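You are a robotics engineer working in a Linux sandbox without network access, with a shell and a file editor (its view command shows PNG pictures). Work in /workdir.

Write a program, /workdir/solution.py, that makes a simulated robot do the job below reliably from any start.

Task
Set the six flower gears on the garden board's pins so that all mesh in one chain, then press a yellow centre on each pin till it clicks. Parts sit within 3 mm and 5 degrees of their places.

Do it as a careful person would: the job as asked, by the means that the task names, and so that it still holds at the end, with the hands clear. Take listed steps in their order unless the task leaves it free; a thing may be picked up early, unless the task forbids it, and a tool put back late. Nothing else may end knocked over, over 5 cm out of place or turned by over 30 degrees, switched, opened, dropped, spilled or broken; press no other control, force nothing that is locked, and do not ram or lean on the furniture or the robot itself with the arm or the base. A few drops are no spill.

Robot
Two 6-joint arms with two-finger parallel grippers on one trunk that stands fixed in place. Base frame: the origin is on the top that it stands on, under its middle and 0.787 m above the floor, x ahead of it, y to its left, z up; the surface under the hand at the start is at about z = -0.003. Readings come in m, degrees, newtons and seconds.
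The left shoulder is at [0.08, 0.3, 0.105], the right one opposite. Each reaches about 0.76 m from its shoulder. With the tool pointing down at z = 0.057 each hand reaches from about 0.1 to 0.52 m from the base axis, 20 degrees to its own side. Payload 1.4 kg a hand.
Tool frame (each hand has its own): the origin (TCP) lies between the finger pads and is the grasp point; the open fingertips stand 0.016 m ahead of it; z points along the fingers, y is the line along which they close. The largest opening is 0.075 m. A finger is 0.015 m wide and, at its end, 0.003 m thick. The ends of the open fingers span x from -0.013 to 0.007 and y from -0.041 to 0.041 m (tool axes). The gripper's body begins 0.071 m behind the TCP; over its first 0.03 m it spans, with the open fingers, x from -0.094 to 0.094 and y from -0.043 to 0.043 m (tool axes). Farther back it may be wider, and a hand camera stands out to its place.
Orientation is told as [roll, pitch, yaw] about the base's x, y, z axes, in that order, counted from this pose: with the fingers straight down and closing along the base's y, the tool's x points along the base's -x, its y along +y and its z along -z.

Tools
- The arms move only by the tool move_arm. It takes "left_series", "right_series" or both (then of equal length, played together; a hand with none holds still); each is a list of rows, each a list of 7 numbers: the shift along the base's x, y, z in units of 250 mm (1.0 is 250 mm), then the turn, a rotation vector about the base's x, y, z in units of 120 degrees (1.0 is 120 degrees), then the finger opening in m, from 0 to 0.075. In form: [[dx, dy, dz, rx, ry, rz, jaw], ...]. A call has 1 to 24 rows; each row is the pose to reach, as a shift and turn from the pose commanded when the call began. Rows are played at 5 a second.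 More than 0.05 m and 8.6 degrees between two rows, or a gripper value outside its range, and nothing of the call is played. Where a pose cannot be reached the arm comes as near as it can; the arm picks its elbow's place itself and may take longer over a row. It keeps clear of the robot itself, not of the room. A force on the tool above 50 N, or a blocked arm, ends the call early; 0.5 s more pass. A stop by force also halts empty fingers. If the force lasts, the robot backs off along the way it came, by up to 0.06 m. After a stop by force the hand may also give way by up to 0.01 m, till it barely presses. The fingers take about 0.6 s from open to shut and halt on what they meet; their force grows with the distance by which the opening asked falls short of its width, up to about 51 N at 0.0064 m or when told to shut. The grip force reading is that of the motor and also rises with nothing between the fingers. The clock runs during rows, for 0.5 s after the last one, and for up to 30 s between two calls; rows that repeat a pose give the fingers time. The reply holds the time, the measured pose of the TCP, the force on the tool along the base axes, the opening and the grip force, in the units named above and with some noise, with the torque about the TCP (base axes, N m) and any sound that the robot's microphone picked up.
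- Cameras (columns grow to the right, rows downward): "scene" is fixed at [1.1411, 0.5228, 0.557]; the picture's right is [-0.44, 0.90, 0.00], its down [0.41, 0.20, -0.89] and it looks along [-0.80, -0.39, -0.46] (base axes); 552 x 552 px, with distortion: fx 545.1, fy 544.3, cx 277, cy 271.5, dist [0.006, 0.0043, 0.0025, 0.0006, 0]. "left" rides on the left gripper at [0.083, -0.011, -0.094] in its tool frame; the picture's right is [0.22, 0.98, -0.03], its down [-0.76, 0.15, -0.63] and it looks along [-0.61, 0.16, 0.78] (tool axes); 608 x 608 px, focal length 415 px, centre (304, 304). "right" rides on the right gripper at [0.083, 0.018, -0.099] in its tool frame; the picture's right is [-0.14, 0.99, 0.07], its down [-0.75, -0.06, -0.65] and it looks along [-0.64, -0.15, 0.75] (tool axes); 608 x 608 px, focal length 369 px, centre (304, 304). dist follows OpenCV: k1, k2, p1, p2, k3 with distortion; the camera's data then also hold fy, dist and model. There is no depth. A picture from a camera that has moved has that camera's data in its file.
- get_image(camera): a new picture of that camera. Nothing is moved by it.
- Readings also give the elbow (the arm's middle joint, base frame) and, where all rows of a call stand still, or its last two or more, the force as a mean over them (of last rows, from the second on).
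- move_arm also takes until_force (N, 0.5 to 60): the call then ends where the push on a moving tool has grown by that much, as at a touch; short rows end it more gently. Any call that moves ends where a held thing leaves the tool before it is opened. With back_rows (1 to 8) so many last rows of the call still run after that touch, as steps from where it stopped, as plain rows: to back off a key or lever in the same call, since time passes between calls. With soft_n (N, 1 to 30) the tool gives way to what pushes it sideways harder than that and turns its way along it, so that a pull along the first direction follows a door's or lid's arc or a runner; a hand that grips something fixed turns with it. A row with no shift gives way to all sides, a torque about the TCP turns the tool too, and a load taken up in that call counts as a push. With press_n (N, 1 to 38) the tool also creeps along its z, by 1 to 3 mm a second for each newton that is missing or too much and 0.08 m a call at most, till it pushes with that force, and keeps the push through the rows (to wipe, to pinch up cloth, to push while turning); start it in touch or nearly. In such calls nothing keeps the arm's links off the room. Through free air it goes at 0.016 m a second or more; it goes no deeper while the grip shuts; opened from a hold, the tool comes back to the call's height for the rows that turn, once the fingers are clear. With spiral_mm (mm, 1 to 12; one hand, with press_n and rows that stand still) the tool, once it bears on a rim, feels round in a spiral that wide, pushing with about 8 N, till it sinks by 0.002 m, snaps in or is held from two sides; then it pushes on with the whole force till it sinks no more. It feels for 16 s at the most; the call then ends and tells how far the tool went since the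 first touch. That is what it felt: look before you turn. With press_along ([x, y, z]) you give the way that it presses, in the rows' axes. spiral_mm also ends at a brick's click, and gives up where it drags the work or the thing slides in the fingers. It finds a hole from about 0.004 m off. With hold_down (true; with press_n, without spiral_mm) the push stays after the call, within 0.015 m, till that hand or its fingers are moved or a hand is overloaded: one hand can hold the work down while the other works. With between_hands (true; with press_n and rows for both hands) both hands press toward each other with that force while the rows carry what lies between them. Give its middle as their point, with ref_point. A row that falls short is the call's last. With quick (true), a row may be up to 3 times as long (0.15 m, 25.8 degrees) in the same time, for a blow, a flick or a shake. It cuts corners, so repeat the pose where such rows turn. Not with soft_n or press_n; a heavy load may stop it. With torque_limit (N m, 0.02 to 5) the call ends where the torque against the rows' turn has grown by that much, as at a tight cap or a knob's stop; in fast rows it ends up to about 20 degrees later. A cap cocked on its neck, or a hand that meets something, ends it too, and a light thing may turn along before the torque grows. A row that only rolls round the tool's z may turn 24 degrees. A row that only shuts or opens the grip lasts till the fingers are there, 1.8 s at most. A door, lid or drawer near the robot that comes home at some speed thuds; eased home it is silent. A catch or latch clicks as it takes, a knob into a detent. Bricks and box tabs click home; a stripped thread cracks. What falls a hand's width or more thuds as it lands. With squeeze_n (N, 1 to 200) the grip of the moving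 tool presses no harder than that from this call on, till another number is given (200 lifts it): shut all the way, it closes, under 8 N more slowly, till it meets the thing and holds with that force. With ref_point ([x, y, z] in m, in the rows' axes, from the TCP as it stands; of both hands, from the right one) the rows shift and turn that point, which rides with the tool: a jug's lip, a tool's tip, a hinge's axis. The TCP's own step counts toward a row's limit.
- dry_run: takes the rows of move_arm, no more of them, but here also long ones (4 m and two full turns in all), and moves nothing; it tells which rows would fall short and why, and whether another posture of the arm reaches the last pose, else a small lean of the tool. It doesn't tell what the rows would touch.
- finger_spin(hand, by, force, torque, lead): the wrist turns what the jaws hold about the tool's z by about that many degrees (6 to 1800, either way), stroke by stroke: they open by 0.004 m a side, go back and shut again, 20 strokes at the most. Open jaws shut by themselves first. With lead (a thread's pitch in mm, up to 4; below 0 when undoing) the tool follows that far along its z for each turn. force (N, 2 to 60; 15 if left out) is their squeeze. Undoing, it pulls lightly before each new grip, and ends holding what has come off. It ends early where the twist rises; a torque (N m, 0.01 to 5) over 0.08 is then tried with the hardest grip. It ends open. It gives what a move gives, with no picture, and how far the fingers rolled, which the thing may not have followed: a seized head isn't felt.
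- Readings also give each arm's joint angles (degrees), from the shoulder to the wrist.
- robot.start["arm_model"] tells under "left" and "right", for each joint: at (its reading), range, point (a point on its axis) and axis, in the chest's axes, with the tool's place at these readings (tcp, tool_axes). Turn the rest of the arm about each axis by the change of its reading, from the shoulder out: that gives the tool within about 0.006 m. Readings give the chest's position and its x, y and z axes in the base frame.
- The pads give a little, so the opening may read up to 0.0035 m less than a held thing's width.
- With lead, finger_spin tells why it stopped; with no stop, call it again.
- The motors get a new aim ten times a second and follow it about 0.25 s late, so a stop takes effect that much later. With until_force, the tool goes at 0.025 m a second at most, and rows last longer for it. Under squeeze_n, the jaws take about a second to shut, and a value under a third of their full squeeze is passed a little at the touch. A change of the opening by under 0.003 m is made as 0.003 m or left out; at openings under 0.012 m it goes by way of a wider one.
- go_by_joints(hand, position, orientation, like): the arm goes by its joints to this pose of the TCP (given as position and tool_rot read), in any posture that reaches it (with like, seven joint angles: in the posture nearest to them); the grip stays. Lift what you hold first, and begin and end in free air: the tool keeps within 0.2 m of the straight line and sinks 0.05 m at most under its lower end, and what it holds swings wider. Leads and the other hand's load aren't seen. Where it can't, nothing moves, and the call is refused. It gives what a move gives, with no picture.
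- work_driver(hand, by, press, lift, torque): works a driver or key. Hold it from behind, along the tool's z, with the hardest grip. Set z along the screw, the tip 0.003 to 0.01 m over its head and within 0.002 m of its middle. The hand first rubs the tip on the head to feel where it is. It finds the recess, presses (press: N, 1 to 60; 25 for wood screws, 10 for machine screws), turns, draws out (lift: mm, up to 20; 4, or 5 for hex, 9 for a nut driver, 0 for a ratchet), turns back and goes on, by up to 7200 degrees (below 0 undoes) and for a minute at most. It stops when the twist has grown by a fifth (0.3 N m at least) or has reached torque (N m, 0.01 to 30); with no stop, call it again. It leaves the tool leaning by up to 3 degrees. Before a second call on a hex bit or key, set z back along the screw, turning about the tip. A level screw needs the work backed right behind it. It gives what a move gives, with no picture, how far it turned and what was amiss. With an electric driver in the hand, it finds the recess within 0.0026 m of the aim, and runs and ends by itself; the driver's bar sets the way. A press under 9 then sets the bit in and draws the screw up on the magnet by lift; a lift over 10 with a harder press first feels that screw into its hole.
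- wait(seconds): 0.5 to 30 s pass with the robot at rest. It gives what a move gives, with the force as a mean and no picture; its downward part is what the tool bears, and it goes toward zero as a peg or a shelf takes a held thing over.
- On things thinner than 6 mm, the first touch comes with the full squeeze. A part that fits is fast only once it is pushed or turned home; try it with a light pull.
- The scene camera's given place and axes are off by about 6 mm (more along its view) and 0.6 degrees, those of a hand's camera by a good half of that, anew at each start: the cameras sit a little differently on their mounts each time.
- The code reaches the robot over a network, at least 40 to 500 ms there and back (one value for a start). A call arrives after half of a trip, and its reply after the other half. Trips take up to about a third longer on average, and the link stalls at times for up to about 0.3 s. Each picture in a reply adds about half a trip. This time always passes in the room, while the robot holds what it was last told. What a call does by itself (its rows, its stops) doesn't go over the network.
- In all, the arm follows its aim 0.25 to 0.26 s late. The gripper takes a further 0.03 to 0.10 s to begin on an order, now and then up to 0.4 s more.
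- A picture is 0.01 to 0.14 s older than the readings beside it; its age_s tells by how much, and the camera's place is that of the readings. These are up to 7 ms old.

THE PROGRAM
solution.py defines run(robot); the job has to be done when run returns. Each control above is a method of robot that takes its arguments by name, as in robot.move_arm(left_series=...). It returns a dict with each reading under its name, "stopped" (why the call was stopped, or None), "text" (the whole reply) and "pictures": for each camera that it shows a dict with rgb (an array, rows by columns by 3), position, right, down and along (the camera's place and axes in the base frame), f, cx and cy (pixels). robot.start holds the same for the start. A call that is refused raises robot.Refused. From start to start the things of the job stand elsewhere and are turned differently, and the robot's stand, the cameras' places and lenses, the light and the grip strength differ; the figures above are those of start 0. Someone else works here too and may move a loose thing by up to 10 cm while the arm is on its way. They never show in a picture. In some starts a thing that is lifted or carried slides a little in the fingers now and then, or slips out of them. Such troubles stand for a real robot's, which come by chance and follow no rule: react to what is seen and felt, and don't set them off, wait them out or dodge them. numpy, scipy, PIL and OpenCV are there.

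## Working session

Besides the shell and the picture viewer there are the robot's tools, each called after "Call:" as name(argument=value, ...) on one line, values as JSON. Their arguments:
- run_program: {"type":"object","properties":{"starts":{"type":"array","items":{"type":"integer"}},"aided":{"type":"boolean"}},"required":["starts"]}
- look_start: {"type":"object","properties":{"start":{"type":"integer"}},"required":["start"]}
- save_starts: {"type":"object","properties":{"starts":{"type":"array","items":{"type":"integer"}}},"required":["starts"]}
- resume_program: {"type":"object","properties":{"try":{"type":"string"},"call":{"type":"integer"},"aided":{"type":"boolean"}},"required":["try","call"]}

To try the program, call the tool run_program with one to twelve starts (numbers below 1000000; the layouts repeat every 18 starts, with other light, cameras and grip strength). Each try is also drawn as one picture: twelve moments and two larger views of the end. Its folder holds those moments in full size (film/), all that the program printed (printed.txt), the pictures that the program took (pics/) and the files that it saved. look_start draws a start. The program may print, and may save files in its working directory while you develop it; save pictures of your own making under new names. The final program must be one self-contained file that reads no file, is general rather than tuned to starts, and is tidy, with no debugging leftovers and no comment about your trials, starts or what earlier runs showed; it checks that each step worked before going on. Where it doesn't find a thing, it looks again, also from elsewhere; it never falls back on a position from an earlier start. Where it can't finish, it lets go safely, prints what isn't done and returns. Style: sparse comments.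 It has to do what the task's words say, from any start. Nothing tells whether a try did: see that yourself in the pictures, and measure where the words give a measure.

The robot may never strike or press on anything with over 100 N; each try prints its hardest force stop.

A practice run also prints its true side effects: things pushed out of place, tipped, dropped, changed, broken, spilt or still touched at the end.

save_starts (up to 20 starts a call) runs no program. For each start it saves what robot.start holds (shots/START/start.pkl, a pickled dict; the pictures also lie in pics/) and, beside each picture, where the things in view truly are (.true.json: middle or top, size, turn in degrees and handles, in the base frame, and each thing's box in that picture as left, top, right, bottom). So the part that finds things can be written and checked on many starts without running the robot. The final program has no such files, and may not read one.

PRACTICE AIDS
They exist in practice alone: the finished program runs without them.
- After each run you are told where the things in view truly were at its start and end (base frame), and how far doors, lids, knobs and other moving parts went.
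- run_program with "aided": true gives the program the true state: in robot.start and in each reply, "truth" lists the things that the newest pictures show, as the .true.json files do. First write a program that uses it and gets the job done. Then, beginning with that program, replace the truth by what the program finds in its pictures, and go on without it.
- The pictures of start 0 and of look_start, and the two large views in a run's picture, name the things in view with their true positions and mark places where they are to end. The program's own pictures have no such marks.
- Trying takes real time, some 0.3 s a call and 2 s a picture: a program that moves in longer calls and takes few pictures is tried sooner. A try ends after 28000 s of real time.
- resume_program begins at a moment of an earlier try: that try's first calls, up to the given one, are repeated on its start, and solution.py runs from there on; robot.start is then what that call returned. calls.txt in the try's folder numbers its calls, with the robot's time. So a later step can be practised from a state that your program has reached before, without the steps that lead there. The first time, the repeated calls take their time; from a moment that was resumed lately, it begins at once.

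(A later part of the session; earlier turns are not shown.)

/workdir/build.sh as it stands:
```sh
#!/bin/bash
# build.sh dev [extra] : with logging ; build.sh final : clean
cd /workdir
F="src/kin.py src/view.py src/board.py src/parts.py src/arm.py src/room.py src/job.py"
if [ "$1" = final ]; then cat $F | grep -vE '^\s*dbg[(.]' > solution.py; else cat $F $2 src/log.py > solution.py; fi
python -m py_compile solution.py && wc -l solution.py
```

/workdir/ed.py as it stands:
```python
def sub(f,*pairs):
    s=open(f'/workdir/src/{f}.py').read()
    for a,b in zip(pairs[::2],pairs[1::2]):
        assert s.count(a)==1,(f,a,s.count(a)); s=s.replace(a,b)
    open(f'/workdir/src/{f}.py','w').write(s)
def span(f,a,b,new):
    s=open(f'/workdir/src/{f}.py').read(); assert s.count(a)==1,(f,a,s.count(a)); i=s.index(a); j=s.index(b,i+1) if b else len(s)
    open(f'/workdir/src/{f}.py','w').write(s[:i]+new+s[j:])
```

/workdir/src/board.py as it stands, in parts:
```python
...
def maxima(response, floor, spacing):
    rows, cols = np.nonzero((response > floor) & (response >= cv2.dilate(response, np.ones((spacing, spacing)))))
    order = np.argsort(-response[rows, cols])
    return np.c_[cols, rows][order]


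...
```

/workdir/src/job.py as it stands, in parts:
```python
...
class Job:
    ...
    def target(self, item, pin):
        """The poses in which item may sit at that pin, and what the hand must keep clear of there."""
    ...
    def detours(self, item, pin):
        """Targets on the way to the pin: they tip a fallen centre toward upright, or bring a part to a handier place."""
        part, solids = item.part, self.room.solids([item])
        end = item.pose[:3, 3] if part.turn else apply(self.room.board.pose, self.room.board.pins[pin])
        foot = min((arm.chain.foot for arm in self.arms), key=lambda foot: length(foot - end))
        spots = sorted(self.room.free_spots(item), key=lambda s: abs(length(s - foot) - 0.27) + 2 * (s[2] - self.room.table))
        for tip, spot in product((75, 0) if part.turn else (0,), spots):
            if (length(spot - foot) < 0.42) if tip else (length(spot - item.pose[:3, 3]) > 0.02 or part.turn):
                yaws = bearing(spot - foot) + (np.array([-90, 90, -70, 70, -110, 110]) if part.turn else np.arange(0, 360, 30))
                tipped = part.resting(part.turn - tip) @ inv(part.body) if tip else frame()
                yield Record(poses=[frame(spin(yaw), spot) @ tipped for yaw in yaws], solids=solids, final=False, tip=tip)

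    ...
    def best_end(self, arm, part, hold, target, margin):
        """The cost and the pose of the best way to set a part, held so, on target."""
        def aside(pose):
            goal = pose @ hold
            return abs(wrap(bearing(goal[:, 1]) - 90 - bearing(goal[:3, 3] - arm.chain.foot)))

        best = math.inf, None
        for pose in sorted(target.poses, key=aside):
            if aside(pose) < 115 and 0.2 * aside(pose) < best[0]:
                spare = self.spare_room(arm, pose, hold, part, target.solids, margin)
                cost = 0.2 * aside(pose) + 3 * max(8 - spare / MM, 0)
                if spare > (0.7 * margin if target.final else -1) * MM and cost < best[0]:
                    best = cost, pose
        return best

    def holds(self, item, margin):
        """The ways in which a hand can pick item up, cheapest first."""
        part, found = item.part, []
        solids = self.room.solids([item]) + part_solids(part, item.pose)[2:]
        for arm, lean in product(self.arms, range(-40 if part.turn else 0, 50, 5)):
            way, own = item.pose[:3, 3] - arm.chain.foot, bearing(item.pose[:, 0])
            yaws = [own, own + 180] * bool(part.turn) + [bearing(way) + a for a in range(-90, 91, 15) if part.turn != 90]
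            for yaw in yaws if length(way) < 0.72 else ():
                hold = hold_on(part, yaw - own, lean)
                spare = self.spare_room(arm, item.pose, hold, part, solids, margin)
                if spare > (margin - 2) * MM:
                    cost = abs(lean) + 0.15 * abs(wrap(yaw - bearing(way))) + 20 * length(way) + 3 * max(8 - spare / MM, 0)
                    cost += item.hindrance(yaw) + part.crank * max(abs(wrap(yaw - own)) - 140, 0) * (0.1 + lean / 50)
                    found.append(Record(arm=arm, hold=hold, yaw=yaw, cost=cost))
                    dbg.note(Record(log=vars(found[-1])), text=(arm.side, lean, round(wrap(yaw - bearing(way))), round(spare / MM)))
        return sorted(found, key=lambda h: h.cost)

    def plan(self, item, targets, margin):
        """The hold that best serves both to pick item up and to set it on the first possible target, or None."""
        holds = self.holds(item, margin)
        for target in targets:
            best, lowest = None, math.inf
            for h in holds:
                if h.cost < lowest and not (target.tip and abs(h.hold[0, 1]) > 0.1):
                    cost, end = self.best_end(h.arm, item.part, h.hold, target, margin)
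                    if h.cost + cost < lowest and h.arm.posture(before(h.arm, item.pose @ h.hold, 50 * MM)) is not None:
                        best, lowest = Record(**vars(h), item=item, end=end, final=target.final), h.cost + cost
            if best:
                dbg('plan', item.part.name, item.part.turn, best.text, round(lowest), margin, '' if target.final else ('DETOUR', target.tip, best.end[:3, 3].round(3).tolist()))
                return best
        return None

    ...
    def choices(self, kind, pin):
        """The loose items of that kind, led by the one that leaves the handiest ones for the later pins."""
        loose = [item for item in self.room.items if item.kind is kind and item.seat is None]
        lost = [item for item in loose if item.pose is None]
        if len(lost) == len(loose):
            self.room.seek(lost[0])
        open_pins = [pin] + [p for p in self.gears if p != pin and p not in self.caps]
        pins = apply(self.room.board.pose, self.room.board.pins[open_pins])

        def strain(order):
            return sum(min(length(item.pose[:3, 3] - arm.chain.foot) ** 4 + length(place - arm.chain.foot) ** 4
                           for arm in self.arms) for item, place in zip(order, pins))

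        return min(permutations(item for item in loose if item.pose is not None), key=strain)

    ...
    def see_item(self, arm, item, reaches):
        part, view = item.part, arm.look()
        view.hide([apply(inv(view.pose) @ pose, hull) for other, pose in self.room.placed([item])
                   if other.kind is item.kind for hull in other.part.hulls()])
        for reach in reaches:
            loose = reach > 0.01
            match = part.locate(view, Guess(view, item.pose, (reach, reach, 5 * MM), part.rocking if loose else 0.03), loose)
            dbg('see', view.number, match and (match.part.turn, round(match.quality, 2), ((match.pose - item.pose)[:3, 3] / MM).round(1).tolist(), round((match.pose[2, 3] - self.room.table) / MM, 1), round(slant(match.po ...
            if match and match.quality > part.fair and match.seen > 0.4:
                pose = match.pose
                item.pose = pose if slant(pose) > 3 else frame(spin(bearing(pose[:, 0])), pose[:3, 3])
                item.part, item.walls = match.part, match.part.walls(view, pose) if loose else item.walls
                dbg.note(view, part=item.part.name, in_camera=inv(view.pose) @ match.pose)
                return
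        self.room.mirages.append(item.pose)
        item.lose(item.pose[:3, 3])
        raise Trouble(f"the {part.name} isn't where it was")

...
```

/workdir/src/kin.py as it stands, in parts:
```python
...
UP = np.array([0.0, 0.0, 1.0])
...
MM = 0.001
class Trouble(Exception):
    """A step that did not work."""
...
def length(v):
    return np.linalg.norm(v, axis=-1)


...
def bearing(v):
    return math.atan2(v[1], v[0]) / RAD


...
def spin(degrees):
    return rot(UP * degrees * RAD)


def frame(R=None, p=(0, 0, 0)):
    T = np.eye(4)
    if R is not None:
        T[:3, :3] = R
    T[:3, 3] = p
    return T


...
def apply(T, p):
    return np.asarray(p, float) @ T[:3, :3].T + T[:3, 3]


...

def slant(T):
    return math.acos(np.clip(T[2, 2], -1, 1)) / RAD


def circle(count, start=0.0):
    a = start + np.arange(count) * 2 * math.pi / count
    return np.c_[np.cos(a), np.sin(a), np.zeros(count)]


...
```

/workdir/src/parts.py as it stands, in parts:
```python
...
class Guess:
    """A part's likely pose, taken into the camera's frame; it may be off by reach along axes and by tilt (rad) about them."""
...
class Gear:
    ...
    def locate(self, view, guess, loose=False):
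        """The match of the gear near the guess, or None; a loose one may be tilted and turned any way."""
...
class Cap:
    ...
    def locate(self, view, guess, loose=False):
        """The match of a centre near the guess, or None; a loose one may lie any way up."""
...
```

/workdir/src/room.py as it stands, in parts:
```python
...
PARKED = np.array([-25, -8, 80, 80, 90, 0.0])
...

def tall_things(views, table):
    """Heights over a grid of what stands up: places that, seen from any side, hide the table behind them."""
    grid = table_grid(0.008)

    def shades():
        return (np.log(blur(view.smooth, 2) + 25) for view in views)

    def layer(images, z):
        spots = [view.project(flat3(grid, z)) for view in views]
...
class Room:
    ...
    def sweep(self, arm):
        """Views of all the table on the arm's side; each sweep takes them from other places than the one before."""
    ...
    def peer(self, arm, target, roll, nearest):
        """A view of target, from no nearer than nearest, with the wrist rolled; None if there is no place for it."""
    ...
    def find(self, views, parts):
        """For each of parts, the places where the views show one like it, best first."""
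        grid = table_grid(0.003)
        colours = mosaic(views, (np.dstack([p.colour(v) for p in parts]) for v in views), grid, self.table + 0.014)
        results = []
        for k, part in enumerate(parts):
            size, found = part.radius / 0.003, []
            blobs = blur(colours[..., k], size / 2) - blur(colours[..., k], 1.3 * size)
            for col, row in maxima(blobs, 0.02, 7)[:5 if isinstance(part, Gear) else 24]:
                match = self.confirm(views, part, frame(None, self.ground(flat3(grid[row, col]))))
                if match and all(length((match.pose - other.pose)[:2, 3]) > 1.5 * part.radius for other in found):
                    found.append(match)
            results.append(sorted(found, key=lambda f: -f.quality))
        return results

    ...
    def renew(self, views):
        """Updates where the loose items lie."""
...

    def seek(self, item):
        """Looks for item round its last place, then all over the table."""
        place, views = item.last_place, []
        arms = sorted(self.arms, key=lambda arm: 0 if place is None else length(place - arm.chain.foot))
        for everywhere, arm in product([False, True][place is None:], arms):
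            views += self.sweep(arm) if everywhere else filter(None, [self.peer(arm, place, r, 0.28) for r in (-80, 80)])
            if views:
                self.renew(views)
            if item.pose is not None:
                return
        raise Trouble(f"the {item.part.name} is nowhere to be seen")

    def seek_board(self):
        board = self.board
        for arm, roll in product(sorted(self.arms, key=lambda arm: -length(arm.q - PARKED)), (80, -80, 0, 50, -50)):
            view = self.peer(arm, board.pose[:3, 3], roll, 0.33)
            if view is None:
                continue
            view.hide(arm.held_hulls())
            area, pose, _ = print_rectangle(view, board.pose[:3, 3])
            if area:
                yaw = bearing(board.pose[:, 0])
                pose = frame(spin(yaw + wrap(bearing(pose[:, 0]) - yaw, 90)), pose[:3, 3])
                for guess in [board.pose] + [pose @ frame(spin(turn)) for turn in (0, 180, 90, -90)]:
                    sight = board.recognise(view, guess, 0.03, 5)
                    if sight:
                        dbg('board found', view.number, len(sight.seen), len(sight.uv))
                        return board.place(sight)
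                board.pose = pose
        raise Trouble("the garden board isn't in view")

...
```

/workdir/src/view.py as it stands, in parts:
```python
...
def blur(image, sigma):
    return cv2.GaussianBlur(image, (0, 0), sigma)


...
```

```bash
cd /workdir && rm -rf src_old5 && cp -r src src_old5 && cat > e7.py <<'EOF'
from ed import *
sub('room','''            size, found = part.radius / 0.003, []
            blobs = blur(colours[..., k], size / 2) - blur(colours[..., k], 1.3 * size)
            for col, row in maxima(blobs, 0.02, 7)[:5 if isinstance(part, Gear) else 24]:
''','''            found = []
            for col, row in maxima(blobs(colours[..., k], part.radius / 0.003), 0.02, 7)[:5 if isinstance(part, Gear) else 20]:
''','''def tall_things(views, table):''','''def blobs(image, radius):
    """How far each place stands out from its surroundings, along the line where it does so least."""
    smooth, ways = blur(image, radius / 3), np.round(circle(8)[:4, :2] * 1.6 * radius).astype(int)
    return smooth - np.max([np.roll(smooth, way, (0, 1)) + np.roll(smooth, -way, (0, 1)) for way in ways], axis=0) / 2


def tall_things(views, table):''')
span('room','    def seek(self, item):','    def seek_board','''    def seek(self, lost):
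        """Looks for any of the lost items: round their last places, then all over the table."""
        views = []
        for place in [item.last_place for item in lost if item.last_place is not None] + [None]:
            for arm in sorted(self.arms, key=lambda arm: -length(arm.q - PARKED) if place is None else length(place - arm.chain.foot)):
                more = self.sweep(arm) if place is None else list(filter(None, [self.peer(arm, place, r, 0.28) for r in (-80, 80)]))
                if more:
                    views += more
                    self.renew(views)
                if any(item.pose is not None for item in lost):
                    return
        raise Trouble(f"the {lost[0].part.name} is nowhere to be seen")

''')
sub('job','self.room.seek(lost[0])','self.room.seek(lost)',
'> 0.02 or part.turn):','> 0.02 or part.turn == 90):',
'''        best = math.inf, None
        for pose in sorted(target.poses, key=aside):
''','''        # An upside-down centre can be tipped either way about the line along which the fingers close.
        facings = [frame(spin(side - bearing(hold[:, 1]))) for side in (90, -90)] if part.turn == 180 else [frame()]
        best = math.inf, None
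        for pose in sorted((pose @ facing for pose in target.poses for facing in facings), key=aside):
''','''            yaws = [own, own + 180] * bool(part.turn) + [bearing(way) + a for a in range(-90, 91, 15) if part.turn != 90]
''','''            yaws = [own, own + 180] if part.turn == 90 else bearing(way) + np.arange(-90, 91, 15)
''','if h.cost < lowest and not (target.tip and abs(h.hold[0, 1]) > 0.1):','if h.cost < lowest:',
'''            match = part.locate(view, Guess(view, item.pose, (reach, reach, 5 * MM), part.rocking if loose else 0.03), loose)
''','''            spread = reach, reach, 5 * MM if loose or not part.turn else 0.1 * MM
            match = part.locate(view, Guess(view, item.pose, spread, part.rocking if loose else 0.03), loose)
''','''                item.pose = pose if slant(pose) > 3 else frame(spin(bearing(pose[:, 0])), pose[:3, 3])
''','''                item.pose = pose if isinstance(part, Gear) and slant(pose) > 3 else levelled(pose, part.height / 2)
''')
sub('kin','''def slant(T):''','''def levelled(T, height):
    """T set upright about the point at that height on its axis."""
    return frame(spin(bearing(T[:, 0])), apply(T, UP * height) - UP * height)


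def slant(T):''')
EOF
python e7.py && python t26.py 4 13 16 15 | cut -c1-260
```

```text
4 l0/0 r5/0 r0/-60 l0/0 l10/0 r0/75 | l0/0 l0/0 l0/0 r0/0 r0/0 | [ 0.44 -0.18] r0/-3D0(1s) r-25/-70D71(0s) r0/0 | [0.21 0.36] l-25/0D75(2s) l-25/-88D71(0s) l10/0 11s
13 r0/0 l0/0 l0/0 r10/15 r15/-15 l15/-90 | r0/0 r0/0 l0/0 r5/0 l5/0 | [0.43 0.28] l30/19D71(0s) l15/0 | [0.56 0.37] l35/0D75(1s) l-25/-73D71(0s) l15/0 10s
16 r30/0 r35/-15 l5/15 r25/0 l0/45 l0/-45 | r30/0 l10/0 l20/0 l0/0 r15/0 | [ 0.53 -0.42] r-5/97D0(1s) r-25/-110D71(0s) r20/0 | [0.27 0.41] l-25/0D75(3s) l30/-72D71(0s) l0/0 19s
15 l25/0 l20/0 l20/0 l25/0 l10/15 l35/0 | l25/0 l15/0 l10/0 l10/0 l0/0 | [ 0.31 -0.03] r0/-37D0(1s) r-25/-70D71(0s) l10/0 | [0.25 0.22] l-20/0D75(4s) l20/-23D71(0s) l0/15 15s
```

```bash
cd /workdir && ./build.sh dev
```

```text
2027 solution.py
```

Call:
run_program(starts=[100,101,102,103,104,105,106,107,108,109,110,111], aided=true)

```text
start 100: the program ran to its end; ended at 615 s after 348 calls; force stops 0; side effects: none; picture: runs/023_start100/film.png
truly, at the start (base frame, m): garden board middle [0.449, 0.168, 0.023], turned -171.0 degrees; red flower gear middle [0.269, -0.2, 0.016], turned -58.0 degrees; blue flower gear middle [0.381, -0.091, 0.01], turned -3.0 degrees; orange flower gear middle [0.381, -0.206, 0.01], turned 17.0 degrees; white flower gear middle [0.479, 0.328, 0.014], turned 110.0 degrees; pink flower gear middle [0.358, 0.526, 0.01], turned 130.0 degrees; purple flower gear middle [0.482, 0.476, 0.01], turned 85.0 degrees; flower centre middle [0.351, 0.429, 0.008], turned 97.0 degrees; flower centre middle [0.422, 0.389, 0.008], turned -27.0 degrees; flower centre middle [0.299, 0.385, 0.008], turned 116.0 degrees; flower centre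 middle [0.344, -0.136, 0.008], turned 157.0 degrees; flower centre middle [0.258, -0.127, 0.008], turned 150.0 degrees; flower centre middle [0.253, -0.048, 0.008], turned 160.0 degrees; activity tray middle [0.423, 0.448, 0.0], turned -103.0 degrees; activity tray middle [0.318, -0.164, 0.0], turned -98.0 degrees; purple pyjama top middle [0.381, -0.576, -0.003], its own corners (two of the hem, then the upper outer ends) [[0.156, -0.352, -0.004], [0.094, -0.711, -0.003], [0.46, -0.868, -0.003], [0.553, -0.327, -0.003]], the middle of its top edge [0.602, -0.614, -0.004], 100% lying open
truly, at the end (base frame, m): garden board middle [0.449, 0.168, 0.023], turned -171.0 degrees; red flower gear middle [0.549, 0.155, 0.036], turned -10.0 degrees; blue flower gear middle [0.494, 0.187, 0.029], turned 99.0 degrees; orange flower gear middle [0.46, 0.145, 0.029], turned 57.0 degrees; white flower gear middle [0.421, 0.173, 0.029], turned 118.0 degrees; pink flower gear middle [0.388, 0.141, 0.029], turned 73.0 degrees; purple flower gear middle [0.345, 0.185, 0.029], turned 42.0 degrees; flower centre middle [0.421, 0.173, 0.049], turned 47.0 degrees; flower centre middle [0.461, 0.145, 0.049], turned -64.0 degrees; flower centre middle [0.345, 0.185, 0.049], turned 94.0 degrees; flower centre middle [0.388, 0.141, 0.049], turned -177.0 degrees; flower centre middle [0.549, 0.155, 0.049], turned -155.0 degrees; flower centre middle [0.494, 0.187, 0.049], turned -128.0 degrees; activity tray middle [0.423, 0.448, 0.0], turned -103.0 degrees; purple pyjama top middle [0.381, -0.576, -0.003], its own corners (two of the hem, then the upper outer ends) [[0.156, -0.352, -0.004], [0.094, -0.711, -0.003], [0.46, -0.868, -0.003], [0.553, -0.327, -0.003]], the middle of its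 top edge [0.602, -0.614, -0.004], 100% lying open; activity tray middle [0.318, -0.164, 0.0], turned -98.0 degrees

start 101: the program ran to its end; ended at 645 s after 367 calls; force stops 0; side effects: none; picture: runs/023_start101/film.png
truly, at the start (base frame, m): garden board middle [0.44, -0.002, 0.024], turned -150.0 degrees; red flower gear middle [0.397, 0.347, 0.018], turned -179.0 degrees; blue flower gear middle [0.501, -0.197, 0.019], turned -76.0 degrees; orange flower gear middle [0.473, -0.37, 0.012], turned -10.0 degrees; white flower gear middle [0.393, 0.235, 0.012], turned -21.0 degrees; pink flower gear middle [0.243, 0.371, 0.012], turned 159.0 degrees; purple flower gear middle [0.355, -0.378, 0.012], turned 101.0 degrees; flower centre middle [0.261, 0.255, 0.01], turned 9.0 degrees; flower centre middle [0.471, 0.161, 0.004], turned -78.0 degrees; flower centre middle [0.32, 0.454, 0.004], turned -93.0 degrees; flower centre middle [0.409, -0.265, 0.01], turned 2.0 degrees; flower centre middle [0.396, -0.221, 0.01], turned 101.0 degrees; flower centre middle [0.339, -0.218, 0.01], turned -15.0 degrees; activity tray middle [0.403, -0.32, 0.003], turned -84.0 degrees; activity tray middle [0.334, 0.302, 0.003], turned -84.0 degrees; seeds tin middle [0.593, 0.252, 0.054], turned 116.0 degrees
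truly, at the end (base frame, m): garden board middle [0.44, -0.002, 0.024], turned -150.0 degrees; red flower gear middle [0.541, 0.022, 0.036], turned 125.0 degrees; blue flower gear middle [0.477, 0.033, 0.03], turned -65.0 degrees; orange flower gear middle [0.459, -0.02, 0.03], turned 21.0 degrees; white flower gear middle [0.41, -0.007, 0.03], turned -92.0 degrees; pink flower gear middle [0.39, -0.05, 0.03], turned 63.0 degrees; purple flower gear middle [0.332, -0.024, 0.03], turned 163.0 degrees; flower centre middle [0.542, 0.022, 0.049], turned -39.0 degrees; flower centre middle [0.477, 0.033, 0.049], turned -93.0 degrees; flower centre middle [0.41, -0.007, 0.049], turned 102.0 degrees; flower centre middle [0.332, -0.024, 0.049], turned 47.0 degrees; flower centre middle [0.459, -0.02, 0.049], turned 55.0 degrees; flower centre middle [0.39, -0.051, 0.049], turned -15.0 degrees; activity tray middle [0.334, 0.303, 0.003], turned -84.0 degrees; activity tray middle [0.403, -0.319, 0.003], turned -84.0 degrees; seeds tin middle [0.593, 0.252, 0.054], turned 116.0 degrees

start 102: the program ran to its end; ended at 618 s after 340 calls; force stops 0; side effects: none; picture: runs/023_start102/film.png
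truly, at the start (base frame, m): garden board middle [0.265, 0.125, 0.02], turned -85.0 degrees; red flower gear middle [0.312, 0.499, 0.013], turned -100.0 degrees; blue flower gear middle [0.334, -0.15, 0.007], turned 165.0 degrees; orange flower gear middle [0.36, -0.26, 0.007], turned -8.0 degrees; white flower gear middle [0.337, 0.35, 0.011], turned 72.0 degrees; pink flower gear middle [0.182, 0.496, 0.007], turned 52.0 degrees; purple flower gear middle [0.247, -0.27, 0.007], turned 103.0 degrees; flower centre middle [0.381, 0.598, 0.0], turned -144.0 degrees; flower centre middle [0.225, 0.448, 0.005], turned -19.0 degrees; flower centre middle [0.252, 0.347, 0.005], turned -91.0 degrees; flower centre middle [0.263, -0.162, 0.005], turned -102.0 degrees; flower centre middle [0.387, -0.04, 0.0], turned 26.0 degrees; flower centre middle [0.242, -0.062, 0.0], turned 2.0 degrees; activity tray middle [0.292, -0.214, -0.002], turned -82.0 degrees; activity tray middle [0.255, 0.44, -0.002], turned -85.0 degrees; purple pyjama top middle [0.439, -0.56, -0.006], its own corners (two of the hem, then the upper outer ends) [[0.167, -0.396, -0.007], [0.192, -0.76, -0.005], [0.584, -0.825, -0.006], [0.547, -0.278, -0.006]], the middle of its top edge [0.662, -0.545, -0.007], 100% lying open
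truly, at the end (base frame, m): garden board middle [0.265, 0.125, 0.02], turned -85.0 degrees; red flower gear middle [0.287, 0.223, 0.032], turned -173.0 degrees; blue flower gear middle [0.25, 0.172, 0.026], turned -176.0 degrees; orange flower gear middle [0.289, 0.134, 0.026], turned 52.0 degrees; white flower gear middle [0.257, 0.097, 0.026], turned 23.0 degrees; pink flower gear middle [0.288, 0.061, 0.026], turned -6.0 degrees; purple flower gear middle [0.24, 0.023, 0.026], turned 153.0 degrees; flower centre middle [0.287, 0.223, 0.045], turned 146.0 degrees; flower centre middle [0.25, 0.171, 0.045], turned -89.0 degrees; flower centre middle [0.289, 0.134, 0.045], turned 154.0 degrees; flower centre middle [0.24, 0.023, 0.045], turned -82.0 degrees; flower centre middle [0.258, 0.097, 0.045], turned 45.0 degrees; flower centre middle [0.287, 0.062, 0.045], turned 23.0 degrees; activity tray middle [0.255, 0.44, -0.002], turned -85.0 degrees; purple pyjama top middle [0.439, -0.56, -0.006], its own corners (two of the hem, then the upper outer ends) [[0.167, -0.396, -0.007], [0.192, -0.76, -0.005], [0.584, -0.825, -0.006], [0.547, -0.278, -0.006]], the middle of its top edge [0.662, -0.545, -0.007], 100% lying open; activity tray middle [0.291, -0.214, -0.002], turned -82.0 degrees

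start 103: the program ran to its end; ended at 556 s after 346 calls; force stops 0; side effects: none; picture: runs/023_start103/film.png
truly, at the start (base frame, m): garden board middle [0.358, 0.031, 0.024], turned -162.0 degrees; red flower gear middle [0.356, 0.361, 0.017], turned -89.0 degrees; blue flower gear middle [0.425, -0.165, 0.01], turned -50.0 degrees; orange flower gear middle [0.397, -0.302, 0.01], turned -16.0 degrees; white flower gear middle [0.325, 0.279, 0.01], turned -92.0 degrees; pink flower gear middle [0.264, 0.409, 0.01], turned -117.0 degrees; purple flower gear middle [0.279, -0.296, 0.01], turned 95.0 degrees; flower centre middle [0.315, 0.53, 0.004], turned 34.0 degrees; flower centre middle [0.398, 0.282, 0.008], turned -93.0 degrees; flower centre middle [0.249, 0.317, 0.008], turned -27.0 degrees; flower centre middle [0.276, -0.203, 0.008], turned 97.0 degrees; flower centre middle [0.321, -0.17, 0.008], turned -34.0 degrees; flower centre middle [0.273, -0.148, 0.008], turned 105.0 degrees; activity tray middle [0.333, -0.245, 0.001], turned -90.0 degrees; activity tray middle [0.318, 0.36, 0.001], turned -86.0 degrees; purple pyjama top middle [0.463, -0.606, -0.003], its own corners (two of the hem, then the upper outer ends) [[0.204, -0.423, -0.003], [0.203, -0.788, -0.002], [0.59, -0.88, -0.002], [0.591, -0.331, -0.002]], the middle of its top edge [0.687, -0.606, -0.003], 100% lying open
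truly, at the end (base frame, m): garden board middle [0.358, 0.031, 0.024], turned -162.0 degrees; red flower gear middle [0.462, 0.034, 0.037], turned -44.0 degrees; blue flower gear middle [0.4, 0.058, 0.031], turned -38.0 degrees; orange flower gear middle [0.373, 0.009, 0.031], turned 8.0 degrees; white flower gear middle [0.328, 0.032, 0.031], turned 169.0 degrees; pink flower gear middle [0.298, -0.006, 0.031], turned 150.0 degrees; purple flower gear middle [0.247, 0.031, 0.031], turned 151.0 degrees; flower centre middle [0.327, 0.032, 0.051], turned -55.0 degrees; flower centre middle [0.462, 0.034, 0.051], turned -119.0 degrees; flower centre middle [0.4, 0.058, 0.051], turned -68.0 degrees; flower centre middle [0.247, 0.031, 0.051], turned 131.0 degrees; flower centre middle [0.373, 0.009, 0.051], turned -16.0 degrees; flower centre middle [0.298, -0.007, 0.051], turned 78.0 degrees; activity tray middle [0.318, 0.36, 0.001], turned -86.0 degrees; activity tray middle [0.333, -0.245, 0.001], turned -90.0 degrees; purple pyjama top middle [0.463, -0.606, -0.003], its own corners (two of the hem, then the upper outer ends) [[0.204, -0.423, -0.003], [0.203, -0.788, -0.002], [0.59, -0.88, -0.002], [0.591, -0.331, -0.002]], the middle of its top edge [0.687, -0.606, -0.003], 100% lying open

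start 104: the program ran to its end; ended at 906 s after 445 calls; force stops 0; side effects: none; picture: runs/023_start104/film.png
truly, at the start (base frame, m): garden board middle [0.479, 0.185, 0.028], turned 161.0 degrees; red flower gear middle [0.557, 0.56, 0.021], turned 172.0 degrees; blue flower gear middle [0.427, 0.587, 0.014], turned -107.0 degrees; orange flower gear middle [0.356, -0.212, 0.014], turned -42.0 degrees; white flower gear middle [0.526, 0.442, 0.014], turned 8.0 degrees; pink flower gear middle [0.405, -0.107, 0.014], turned -38.0 degrees; purple flower gear middle [0.253, -0.156, 0.014], turned 69.0 degrees; flower centre middle [0.583, 0.647, 0.007], turned -117.0 degrees; flower centre middle [0.504, 0.601, 0.012], turned 39.0 degrees; flower centre middle [0.491, 0.475, 0.012], turned -38.0 degrees; flower centre middle [0.371, 0.031, 0.007], turned 114.0 degrees; flower centre middle [0.305, -0.047, 0.012], turned 67.0 degrees; flower centre middle [0.318, 0.044, 0.007], turned 94.0 degrees; activity tray middle [0.323, -0.133, 0.004], turned -116.0 degrees; purple pyjama top middle [0.369, -0.499, 0.001], its own corners (two of the hem, then the upper outer ends) [[0.164, -0.257, 0.0], [0.072, -0.61, 0.002], [0.422, -0.797, 0.001], [0.562, -0.266, 0.001]], the middle of its top edge [0.586, -0.556, 0.0], 100% lying open; activity tray middle [0.502, 0.513, 0.004], turned -109.0 degrees
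truly, at the end (base frame, m): garden board middle [0.479, 0.185, 0.028], turned 161.0 degrees; red flower gear middle [0.558, 0.127, 0.042], turned 148.0 degrees; blue flower gear middle [0.526, 0.18, 0.035], turned -157.0 degrees; orange flower gear middle [0.478, 0.16, 0.035], turned 7.0 degrees; white flower gear middle [0.457, 0.204, 0.035], turned -14.0 degrees; pink flower gear middle [0.414, 0.191, 0.035], turned -11.0 degrees; purple flower gear middle [0.398, 0.248, 0.035], turned 133.0 degrees; flower centre middle [0.583, 0.647, 0.007], turned -117.0 degrees; flower centre middle [0.457, 0.203, 0.055], turned -9.0 degrees; flower centre middle [0.478, 0.16, 0.055], turned -72.0 degrees; flower centre middle [0.413, 0.191, 0.055], turned 140.0 degrees; flower centre middle [0.526, 0.181, 0.055], turned 109.0 degrees; flower centre middle [0.397, 0.249, 0.055], turned 134.0 degrees; purple pyjama top middle [0.369, -0.499, 0.001], its own corners (two of the hem, then the upper outer ends) [[0.164, -0.257, 0.0], [0.072, -0.61, 0.002], [0.422, -0.797, 0.001], [0.562, -0.266, 0.001]], the middle of its top edge [0.586, -0.556, 0.0], 100% lying open; activity tray middle [0.502, 0.513, 0.004], turned -109.0 degrees; activity tray middle [0.323, -0.133, 0.004], turned -116.0 degrees
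Not done: 1 of the centres are not on their pins.

start 105: the program ran to its end; ended at 604 s after 365 calls; force stops 0; side effects: none; picture: runs/023_start105/film.png
truly, at the start (base frame, m): garden board middle [0.482, 0.242, 0.023], turned -8.0 degrees; red flower gear middle [0.537, 0.66, 0.015], turned 26.0 degrees; blue flower gear middle [0.425, -0.009, 0.009], turned 42.0 degrees; orange flower gear middle [0.432, -0.115, 0.009], turned 153.0 degrees; white flower gear middle [0.548, 0.522, 0.009], turned -124.0 degrees; pink flower gear middle [0.427, 0.667, 0.009], turned -179.0 degrees; purple flower gear middle [0.333, -0.096, 0.009], turned -63.0 degrees; flower centre middle [0.46, 0.56, 0.006], turned 59.0 degrees; flower centre middle [0.481, 0.587, 0.006], turned -114.0 degrees; flower centre middle [0.531, 0.421, 0.002], turned 165.0 degrees; flower centre middle [0.281, -0.005, 0.006], turned -139.0 degrees; flower centre middle [0.506, 0.07, 0.002], turned -81.0 degrees; flower centre middle [0.298, 0.043, 0.006], turned -126.0 degrees; purple pyjama top middle [0.443, -0.461, -0.005], its own corners (two of the hem, then the upper outer ends) [[0.215, -0.241, -0.006], [0.158, -0.601, -0.004], [0.525, -0.752, -0.005], [0.611, -0.21, -0.005]], the middle of its top edge [0.664, -0.497, -0.006], 100% lying open; activity tray middle [0.373, -0.067, -0.001], turned -99.0 degrees; activity tray middle [0.488, 0.593, -0.001], turned -97.0 degrees
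truly, at the end (base frame, m): garden board middle [0.482, 0.242, 0.023], turned -8.0 degrees; red flower gear middle [0.395, 0.283, 0.037], turned -17.0 degrees; blue flower gear middle [0.435, 0.237, 0.03], turned 100.0 degrees; orange flower gear middle [0.479, 0.266, 0.03], turned -155.0 degrees; white flower gear middle [0.507, 0.228, 0.03], turned -148.0 degrees; pink flower gear middle [0.547, 0.249, 0.03], turned 124.0 degrees; purple flower gear middle [0.574, 0.196, 0.03], turned -17.0 degrees; flower centre middle [0.547, 0.248, 0.051], turned 21.0 degrees; flower centre middle [0.507, 0.228, 0.051], turned -152.0 degrees; flower centre middle [0.574, 0.196, 0.051], turned 141.0 degrees; flower centre middle [0.394, 0.283, 0.051], turned -147.0 degrees; flower centre middle [0.435, 0.237, 0.051], turned -57.0 degrees; flower centre middle [0.479, 0.266, 0.051], turned -44.0 degrees; purple pyjama top middle [0.443, -0.461, -0.005], its own corners (two of the hem, then the upper outer ends) [[0.215, -0.241, -0.006], [0.158, -0.601, -0.004], [0.525, -0.752, -0.005], [0.611, -0.21, -0.005]], the middle of its top edge [0.664, -0.497, -0.006], 100% lying open; activity tray middle [0.487, 0.593, -0.001], turned -97.0 degrees

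start 106: the program ran to its end; ended at 607 s after 339 calls; force stops 0; side effects: none; picture: runs/023_start106/film.png
truly, at the start (base frame, m): garden board middle [0.397, 0.096, 0.027], turned -7.0 degrees; red flower gear middle [0.32, 0.405, 0.02], turned 111.0 degrees; blue flower gear middle [0.2, 0.393, 0.014], turned 79.0 degrees; orange flower gear middle [0.466, -0.316, 0.014], turned 136.0 degrees; white flower gear middle [0.365, 0.544, 0.008], turned 131.0 degrees; pink flower gear middle [0.429, -0.205, 0.014], turned 175.0 degrees; purple flower gear middle [0.367, -0.339, 0.014], turned 33.0 degrees; flower centre middle [0.335, 0.31, 0.012], turned 154.0 degrees; flower centre middle [0.289, 0.238, 0.006], turned -55.0 degrees; flower centre middle [0.269, 0.334, 0.012], turned 97.0 degrees; flower centre middle [0.308, -0.157, 0.006], turned -116.0 degrees; flower centre middle [0.539, -0.277, 0.006], turned -147.0 degrees; flower centre middle [0.372, -0.192, 0.012], turned 5.0 degrees; activity tray middle [0.396, -0.285, 0.004], turned -79.0 degrees; seeds tin middle [0.512, 0.398, 0.055], turned -50.0 degrees; activity tray middle [0.269, 0.366, 0.004], turned -76.0 degrees
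truly, at the end (base frame, m): garden board middle [0.397, 0.096, 0.027], turned -7.0 degrees; red flower gear middle [0.296, 0.141, 0.04], turned 106.0 degrees; blue flower gear middle [0.344, 0.089, 0.034], turned 13.0 degrees; orange flower gear middle [0.392, 0.123, 0.034], turned -172.0 degrees; white flower gear middle [0.425, 0.081, 0.034], turned 105.0 degrees; pink flower gear middle [0.469, 0.104, 0.034], turned -159.0 degrees; purple flower gear middle [0.501, 0.045, 0.034], turned 78.0 degrees; flower centre middle [0.47, 0.105, 0.054], turned 132.0 degrees; flower centre middle [0.296, 0.141, 0.054], turned -2.0 degrees; flower centre middle [0.392, 0.123, 0.054], turned 60.0 degrees; flower centre middle [0.502, 0.045, 0.054], turned -76.0 degrees; flower centre middle [0.343, 0.09, 0.054], turned -95.0 degrees; flower centre middle [0.425, 0.081, 0.054], turned -33.0 degrees; activity tray middle [0.269, 0.366, 0.004], turned -76.0 degrees; seeds tin middle [0.512, 0.398, 0.055], turned -50.0 degrees; activity tray middle [0.396, -0.285, 0.004], turned -79.0 degrees

start 107: the program ran to its end; ended at 592 s after 339 calls; force stops 0; side effects: none; picture: runs/023_start107/film.png
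truly, at the start (base frame, m): garden board middle [0.377, 0.067, 0.021], turned 16.0 degrees; red flower gear middle [0.315, 0.42, 0.014], turned 145.0 degrees; blue flower gear middle [0.376, -0.146, 0.011], turned 115.0 degrees; orange flower gear middle [0.389, -0.297, 0.007], turned -10.0 degrees; white flower gear middle [0.36, 0.312, 0.007], turned -54.0 degrees; pink flower gear middle [0.209, 0.471, 0.011], turned -146.0 degrees; purple flower gear middle [0.274, -0.304, 0.007], turned 101.0 degrees; flower centre middle [0.244, 0.343, 0.005], turned -15.0 degrees; flower centre middle [0.211, 0.311, 0.005], turned -176.0 degrees; flower centre middle [0.293, 0.326, 0.005], turned -133.0 degrees; flower centre middle [0.26, -0.207, 0.005], turned -70.0 degrees; flower centre middle [0.287, -0.168, 0.005], turned -3.0 degrees; flower centre middle [0.242, -0.172, 0.005], turned -142.0 degrees; activity tray middle [0.321, -0.248, -0.002], turned -84.0 degrees; activity tray middle [0.269, 0.383, -0.002], turned -83.0 degrees; folded pyjama top middle [0.511, 0.268, -0.163]
truly, at the end (base frame, m): garden board middle [0.377, 0.067, 0.021], turned 16.0 degrees; red flower gear middle [0.272, 0.068, 0.034], turned 106.0 degrees; blue flower gear middle [0.333, 0.042, 0.028], turned 145.0 degrees; orange flower gear middle [0.363, 0.089, 0.028], turned 1.0 degrees; white flower gear middle [0.408, 0.064, 0.028], turned -7.0 degrees; pink flower gear middle [0.439, 0.103, 0.028], turned 125.0 degrees; purple flower gear middle [0.489, 0.061, 0.028], turned 179.0 degrees; flower centre middle [0.439, 0.102, 0.048], turned -75.0 degrees; flower centre middle [0.272, 0.069, 0.048], turned 80.0 degrees; flower centre middle [0.489, 0.061, 0.048], turned -160.0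 degrees; flower centre middle [0.408, 0.064, 0.048], turned 6.0 degrees; flower centre middle [0.333, 0.041, 0.048], turned 12.0 degrees; flower centre middle [0.363, 0.089, 0.048], turned -127.0 degrees; activity tray middle [0.269, 0.383, -0.002], turned -83.0 degrees; activity tray middle [0.321, -0.248, -0.002], turned -84.0 degrees; purple pyjama top middle [0.485, -0.589, -0.006], its own corners (two of the hem, then the upper outer ends) [[0.206, -0.436, -0.006], [0.246, -0.799, -0.005], [0.641, -0.848, -0.005], [0.581, -0.303, -0.005]], the middle of its top edge [0.707, -0.565, -0.006], 100% lying open

start 108: the program ran to its end; ended at 603 s after 360 calls; force stops 0; side effects: none; picture: runs/023_start108/film.png
truly, at the start (base frame, m): garden board middle [0.441, 0.056, 0.025], turned -7.0 degrees; red flower gear middle [0.512, 0.434, 0.018], turned -70.0 degrees; blue flower gear middle [0.408, -0.178, 0.015], turned 124.0 degrees; orange flower gear middle [0.366, -0.317, 0.012], turned -30.0 degrees; white flower gear middle [0.534, 0.325, 0.012], turned 171.0 degrees; pink flower gear middle [0.426, 0.392, 0.012], turned -128.0 degrees; purple flower gear middle [0.26, -0.286, 0.012], turned 81.0 degrees; flower centre middle [0.474, 0.529, 0.005], turned -89.0 degrees; flower centre middle [0.552, 0.186, 0.005], turned 139.0 degrees; flower centre middle [0.489, 0.334, 0.01], turned 9.0 degrees; flower centre middle [0.328, -0.185, 0.01], turned -51.0 degrees; flower centre middle [0.283, -0.151, 0.01], turned 174.0 degrees; flower centre middle [0.255, -0.207, 0.01], turned -47.0 degrees; activity tray middle [0.32, -0.252, 0.002], turned -104.0 degrees; activity tray middle [0.486, 0.375, 0.002], turned -86.0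 degrees; purple pyjama top middle [0.357, -0.64, -0.001], its own corners (two of the hem, then the upper outer ends) [[0.149, -0.4, -0.001], [0.061, -0.754, 0.0], [0.415, -0.936, 0.0], [0.546, -0.404, 0.0]], the middle of its top edge [0.575, -0.693, -0.001], 100% lying open
truly, at the end (base frame, m): garden board middle [0.44, 0.056, 0.025], turned -7.0 degrees; red flower gear middle [0.353, 0.095, 0.038], turned -62.0 degrees; blue flower gear middle [0.394, 0.05, 0.032], turned 143.0 degrees; orange flower gear middle [0.437, 0.081, 0.032], turned -9.0 degrees; white flower gear middle [0.465, 0.044, 0.032], turned 177.0 degrees; pink flower gear middle [0.503, 0.065, 0.032], turned -178.0 degrees; purple flower gear middle [0.532, 0.013, 0.032], turned 145.0 degrees; flower centre middle [0.353, 0.095, 0.051], turned -156.0 degrees; flower centre middle [0.465, 0.044, 0.051], turned 118.0 degrees; flower centre middle [0.436, 0.08, 0.051], turned -27.0 degrees; flower centre middle [0.504, 0.065, 0.051], turned -13.0 degrees; flower centre middle [0.395, 0.051, 0.051], turned 152.0 degrees; flower centre middle [0.532, 0.014, 0.051], turned -14.0 degrees; activity tray middle [0.32, -0.252, 0.002], turned -104.0 degrees; activity tray middle [0.486, 0.375, 0.002], turned -86.0 degrees; purple pyjama top middle [0.357, -0.64, -0.001], its own corners (two of the hem, then the upper outer ends) [[0.149, -0.4, -0.001], [0.061, -0.754, 0.0], [0.415, -0.936, 0.0], [0.546, -0.404, 0.0]], the middle of its top edge [0.575, -0.693, -0.001], 100% lying open

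start 109: the program ran to its end; ended at 773 s after 435 calls; force stops 0; side effects: none; picture: runs/023_start109/film.png
truly, at the start (base frame, m): garden board middle [0.462, 0.067, 0.024], turned -1.0 degrees; red flower gear middle [0.448, 0.444, 0.017], turned -26.0 degrees; blue flower gear middle [0.531, -0.078, 0.006], turned 12.0 degrees; orange flower gear middle [0.433, -0.286, 0.011], turned -19.0 degrees; white flower gear middle [0.424, 0.306, 0.011], turned -62.0 degrees; pink flower gear middle [0.361, 0.443, 0.011], turned -35.0 degrees; purple flower gear middle [0.32, -0.275, 0.011], turned 92.0 degrees; flower centre middle [0.427, 0.356, 0.009], turned -151.0 degrees; flower centre middle [0.342, 0.556, 0.005], turned 120.0 degrees; flower centre middle [0.324, 0.344, 0.009], turned -165.0 degrees; flower centre middle [0.361, -0.221, 0.009], turned 71.0 degrees; flower centre middle [0.379, -0.168, 0.009], turned -50.0 degrees; flower centre middle [0.334, -0.13, 0.009], turned 173.0 degrees; activity tray middle [0.374, -0.228, 0.002], turned -93.0 degrees; activity tray middle [0.394, 0.387, 0.002], turned -90.0 degrees; toothpaste tube middle [0.198, 0.149, 0.067], turned -132.0 degrees
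truly, at the end (base frame, m): garden board middle [0.462, 0.067, 0.024], turned -1.0 degrees; red flower gear middle [0.372, 0.096, 0.036], turned -28.0 degrees; blue flower gear middle [0.417, 0.057, 0.03], turned 28.0 degrees; orange flower gear middle [0.456, 0.09, 0.03], turned 7.0 degrees; white flower gear middle [0.488, 0.057, 0.03], turned -58.0 degrees; pink flower gear middle [0.525, 0.081, 0.03], turned -96.0 degrees; purple flower gear middle [0.556, 0.034, 0.03], turned 117.0 degrees; flower centre middle [0.456, 0.091, 0.049], turned 176.0 degrees; flower centre middle [0.417, 0.057, 0.049], turned 42.0 degrees; flower centre middle [0.488, 0.057, 0.049], turned 150.0 degrees; flower centre middle [0.372, 0.097, 0.049], turned 53.0 degrees; flower centre middle [0.557, 0.034, 0.049], turned -20.0 degrees; flower centre middle [0.524, 0.082, 0.049], turned -142.0 degrees; activity tray middle [0.394, 0.387, 0.002], turned -90.0 degrees; activity tray middle [0.374, -0.228, 0.002], turned -93.0 degrees; toothpaste tube middle [0.198, 0.149, 0.067], turned -132.0 degrees

start 110: the program ran to its end; ended at 546 s after 337 calls; force stops 0; side effects: none; picture: runs/023_start110/film.png
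truly, at the start (base frame, m): garden board middle [0.25, 0.193, 0.026], turned -92.0 degrees; red flower gear middle [0.342, 0.527, 0.018], turned 104.0 degrees; blue flower gear middle [0.323, -0.05, 0.014], turned 125.0 degrees; orange flower gear middle [0.333, -0.199, 0.011], turned -17.0 degrees; white flower gear middle [0.366, 0.439, 0.011], turned 72.0 degrees; pink flower gear middle [0.239, 0.52, 0.011], turned -91.0 degrees; purple flower gear middle [0.217, -0.192, 0.011], turned 94.0 degrees; flower centre middle [0.249, 0.443, 0.009], turned -177.0 degrees; flower centre middle [0.222, 0.661, 0.004], turned 164.0 degrees; flower centre middle [0.177, 0.429, 0.009], turned 136.0 degrees; flower centre middle [0.429, 0.108, 0.004], turned 111.0 degrees; flower centre middle [0.324, -0.122, 0.009], turned 118.0 degrees; flower centre middle [0.182, -0.115, 0.009], turned 96.0 degrees; activity tray middle [0.284, 0.491, 0.001], turned -92.0 degrees; activity tray middle [0.27, -0.142, 0.001], turned -91.0 degrees; purple pyjama top middle [0.397, -0.513, -0.003], its own corners (two of the hem, then the upper outer ends) [[0.14, -0.328, -0.003], [0.136, -0.692, -0.002], [0.521, -0.789, -0.002], [0.527, -0.24, -0.002]], the middle of its top edge [0.621, -0.515, -0.003], 100% lying open
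truly, at the end (base frame, m): garden board middle [0.25, 0.193, 0.026], turned -92.0 degrees; red flower gear middle [0.285, 0.294, 0.039], turned 11.0 degrees; blue flower gear middle [0.24, 0.244, 0.033], turned 126.0 degrees; orange flower gear middle [0.277, 0.199, 0.033], turned 28.0 degrees; white flower gear middle [0.239, 0.163, 0.033], turned -1.0 degrees; pink flower gear middle [0.266, 0.121, 0.033], turned -130.0 degrees; purple flower gear middle [0.211, 0.086, 0.033], turned 161.0 degrees; flower centre middle [0.277, 0.199, 0.054], turned 122.0 degrees; flower centre middle [0.266, 0.122, 0.054], turned 64.0 degrees; flower centre middle [0.239, 0.164, 0.054], turned 87.0 degrees; flower centre middle [0.285, 0.294, 0.054], turned 138.0 degrees; flower centre middle [0.211, 0.086, 0.054], turned 146.0 degrees; flower centre middle [0.24, 0.243, 0.054], turned 154.0 degrees; activity tray middle [0.284, 0.491, 0.001], turned -92.0 degrees; purple pyjama top middle [0.397, -0.513, -0.003], its own corners (two of the hem, then the upper outer ends) [[0.14, -0.328, -0.003], [0.136, -0.692, -0.002], [0.521, -0.789, -0.002], [0.527, -0.24, -0.002]], the middle of its top edge [0.621, -0.515, -0.003], 100% lying open; activity tray middle [0.27, -0.142, 0.001], turned -91.0 degrees

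start 111: the program ran to its end; ended at 510 s after 337 calls; force stops 0; side effects: none; picture: runs/023_start111/film.png
truly, at the start (base frame, m): garden board middle [0.39, 0.228, 0.021], turned 8.0 degrees; red flower gear middle [0.381, 0.547, 0.014], turned 162.0 degrees; blue flower gear middle [0.28, 0.513, 0.008], turned 87.0 degrees; orange flower gear middle [0.409, -0.225, 0.008], turned -15.0 degrees; white flower gear middle [0.373, 0.442, 0.008], turned -32.0 degrees; pink flower gear middle [0.405, -0.1, 0.008], turned -73.0 degrees; purple flower gear middle [0.289, -0.222, 0.008], turned 96.0 degrees; flower centre middle [0.454, 0.412, 0.006], turned -58.0 degrees; flower centre middle [0.285, 0.405, 0.006], turned 54.0 degrees; flower centre middle [0.306, 0.447, 0.006], turned -17.0 degrees; flower centre middle [0.327, -0.121, 0.006], turned 106.0 degrees; flower centre middle [0.328, -0.013, 0.002], turned -95.0 degrees; flower centre middle [0.289, -0.162, 0.006], turned 62.0 degrees; activity tray middle [0.333, 0.475, -0.001], turned -81.0 degrees; seeds tin middle [0.074, 0.496, 0.051], turned 172.0 degrees; activity tray middle [0.343, -0.169, -0.001], turned -89.0 degrees
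truly, at the end (base frame, m): garden board middle [0.39, 0.228, 0.021], turned 8.0 degrees; red flower gear middle [0.294, 0.244, 0.033], turned 135.0 degrees; blue flower gear middle [0.346, 0.211, 0.027], turned 78.0 degrees; orange flower gear middle [0.38, 0.251, 0.027], turned 41.0 degrees; white flower gear middle [0.417, 0.222, 0.027], turned -41.0 degrees; pink flower gear middle [0.451, 0.252, 0.027], turned -59.0 degrees; purple flower gear middle [0.491, 0.209, 0.027], turned 156.0 degrees; flower centre middle [0.294, 0.244, 0.046], turned -80.0 degrees; flower centre middle [0.491, 0.209, 0.046], turned 17.0 degrees; flower centre middle [0.346, 0.211, 0.046], turned -68.0 degrees; flower centre middle [0.418, 0.222, 0.046], turned 160.0 degrees; flower centre middle [0.451, 0.253, 0.046], turned -42.0 degrees; flower centre middle [0.38, 0.251, 0.046], turned 116.0 degrees; activity tray middle [0.333, 0.475, -0.001], turned -81.0 degrees; seeds tin middle [0.074, 0.496, 0.051], turned 172.0 degrees; purple pyjama top middle [0.525, -0.499, -0.004], its own corners (two of the hem, then the upper outer ends) [[0.249, -0.341, -0.005], [0.283, -0.705, -0.003], [0.677, -0.76, -0.003], [0.625, -0.214, -0.003]], the middle of its top edge [0.748, -0.478, -0.005], 100% lying open
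```

```bash
cd /workdir; grep -H TROUBLE runs/023*/dbg.txt | cut -c10-130; grep -E 'plan|found y|clutter' runs/023_start104/dbg.txt | tr -d "(),'" | cut -c1-330
```

```text
start100/dbg.txt:120 217 TROUBLE the white gear isn't where it was
start101/dbg.txt:220 376 TROUBLE something beside the yellow centre is in the fingers' way
start101/dbg.txt:249 424 TROUBLE something beside the yellow centre is in the fingers' way
start104/dbg.txt:308 597 TROUBLE no hand can bring the yellow centre to its pin
start104/dbg.txt:315 616 TROUBLE the yellow centre isn't where it was
start104/dbg.txt:323 636 TROUBLE the yellow centre isn't where it was
start104/dbg.txt:331 656 TROUBLE the yellow centre isn't where it was
start104/dbg.txt:365 729 TROUBLE the yellow centre isn't where it was
start104/dbg.txt:401 806 TROUBLE the yellow centre isn't where it was
start104/dbg.txt:435 878 TROUBLE no hand can bring the yellow centre to its pin
start104/dbg.txt:443 899 TROUBLE the yellow centre isn't where it was
start105/dbg.txt:117 204 TROUBLE the white gear isn't where it was
start105/dbg.txt:336 554 TROUBLE the yellow centre doesn't lie still
start106/dbg.txt:224 397 TROUBLE the yellow centre isn't where it was
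start107/dbg.txt:212 362 TROUBLE the yellow centre isn't where it was
start108/dbg.txt:94 177 TROUBLE the purple gear missed its pin
start108/dbg.txt:331 548 TROUBLE no hand can bring the yellow centre to its pin
start109/dbg.txt:271 457 TROUBLE the yellow centre missed its pin
start109/dbg.txt:288 485 TROUBLE the yellow centre isn't where it was
start109/dbg.txt:311 524 TROUBLE no hand can bring the yellow centre to its pin
start109/dbg.txt:378 648 TROUBLE the yellow centre isn't where it was
start109/dbg.txt:388 672 TROUBLE the yellow centre isn't where it was
start109/dbg.txt:398 696 TROUBLE the yellow centre isn't where it was
start109/dbg.txt:408 719 TROUBLE the yellow centre isn't where it was
start110/dbg.txt:182 306 TROUBLE the red gear isn't where it was
71 134 found yellow centre [0.96 0 0.94 0 0.93 0 0.92 0 0.88 0 0.8 0 0.41 90 0.38 90]
71 134 clutter [[0.82 0.41 0.16 0.12 0.02] [0.64 0.78 0.17 0.07 0.13] [0.78 0.69 0.17 0.01 0.02] [0.34 0.83 0.22 0.06 0.02]]
71 134 plan purple gear 0 left 10 0 19 21 2 
92 201 plan pink gear 0 left 20 -15 16 37 2 
114 239 plan white gear 0 left 10 0 10 25 2 
137 278 plan orange gear 0 left 30 0 17 44 2 
159 319 plan blue gear 0 left 15 0 21 29 2 
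181 359 plan red gear 0 left 30 -30 4 68 2 
203 398 plan yellow centre 0 left 0 0 0 31 2 
223 434 plan yellow centre 0 left 40 0 4 64 2 
225 439 plan yellow centre 0 left 0 0 6 15 2 
246 479 plan yellow centre 0 left 20 0 3 45 2 
268 522 plan yellow centre 0 left 10 0 3 34 2 
288 558 plan yellow centre 0 left 15 0 6 30 2 
313 610 found yellow centre [0.79 0 0.32 0]
313 610 plan yellow centre 0 left 40 0 5 69 2 
321 631 found yellow centre [0.71 0 0.46 90 0.35 90]
321 631 plan yellow centre 0 left 40 0 3 75 2 
329 650 found yellow centre [0.71 0]
329 650 plan yellow centre 0 left 40 0 5 70 2 
337 670 found yellow centre [0.68 0 0.34 0]
363 718 found yellow centre [0.77 0 0.5 90 0.46 0 0.43 90 0.38 90 0.37 90 0.34 0 0.34 90]
363 718 plan yellow centre 0 left 40 0 0 84 2 
371 743 found yellow centre [0.66 0 0.38 90 0.33 90]
397 791 found yellow centre [0.76 0 0.51 0 0.46 180 0.42 90 0.42 90 0.36 90 0.35 90 0.35 90]
397 791 plan yellow centre 0 left 40 0 -1 88 0 
407 820 found yellow centre [0.7 0 0.37 90 0.3 0]
433 868 found yellow centre [0.81 0 0.54 90 0.43 180 0.41 90 0.4 90 0.39 90 0.38 90 0.37 90]
433 868 plan yellow centre 0 left 40 0 1 82 2 
441 893 found yellow centre [0.72 0 0.33 90 0.31 0]
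441 893 plan yellow centre 0 left 40 0 5 71 2 
```

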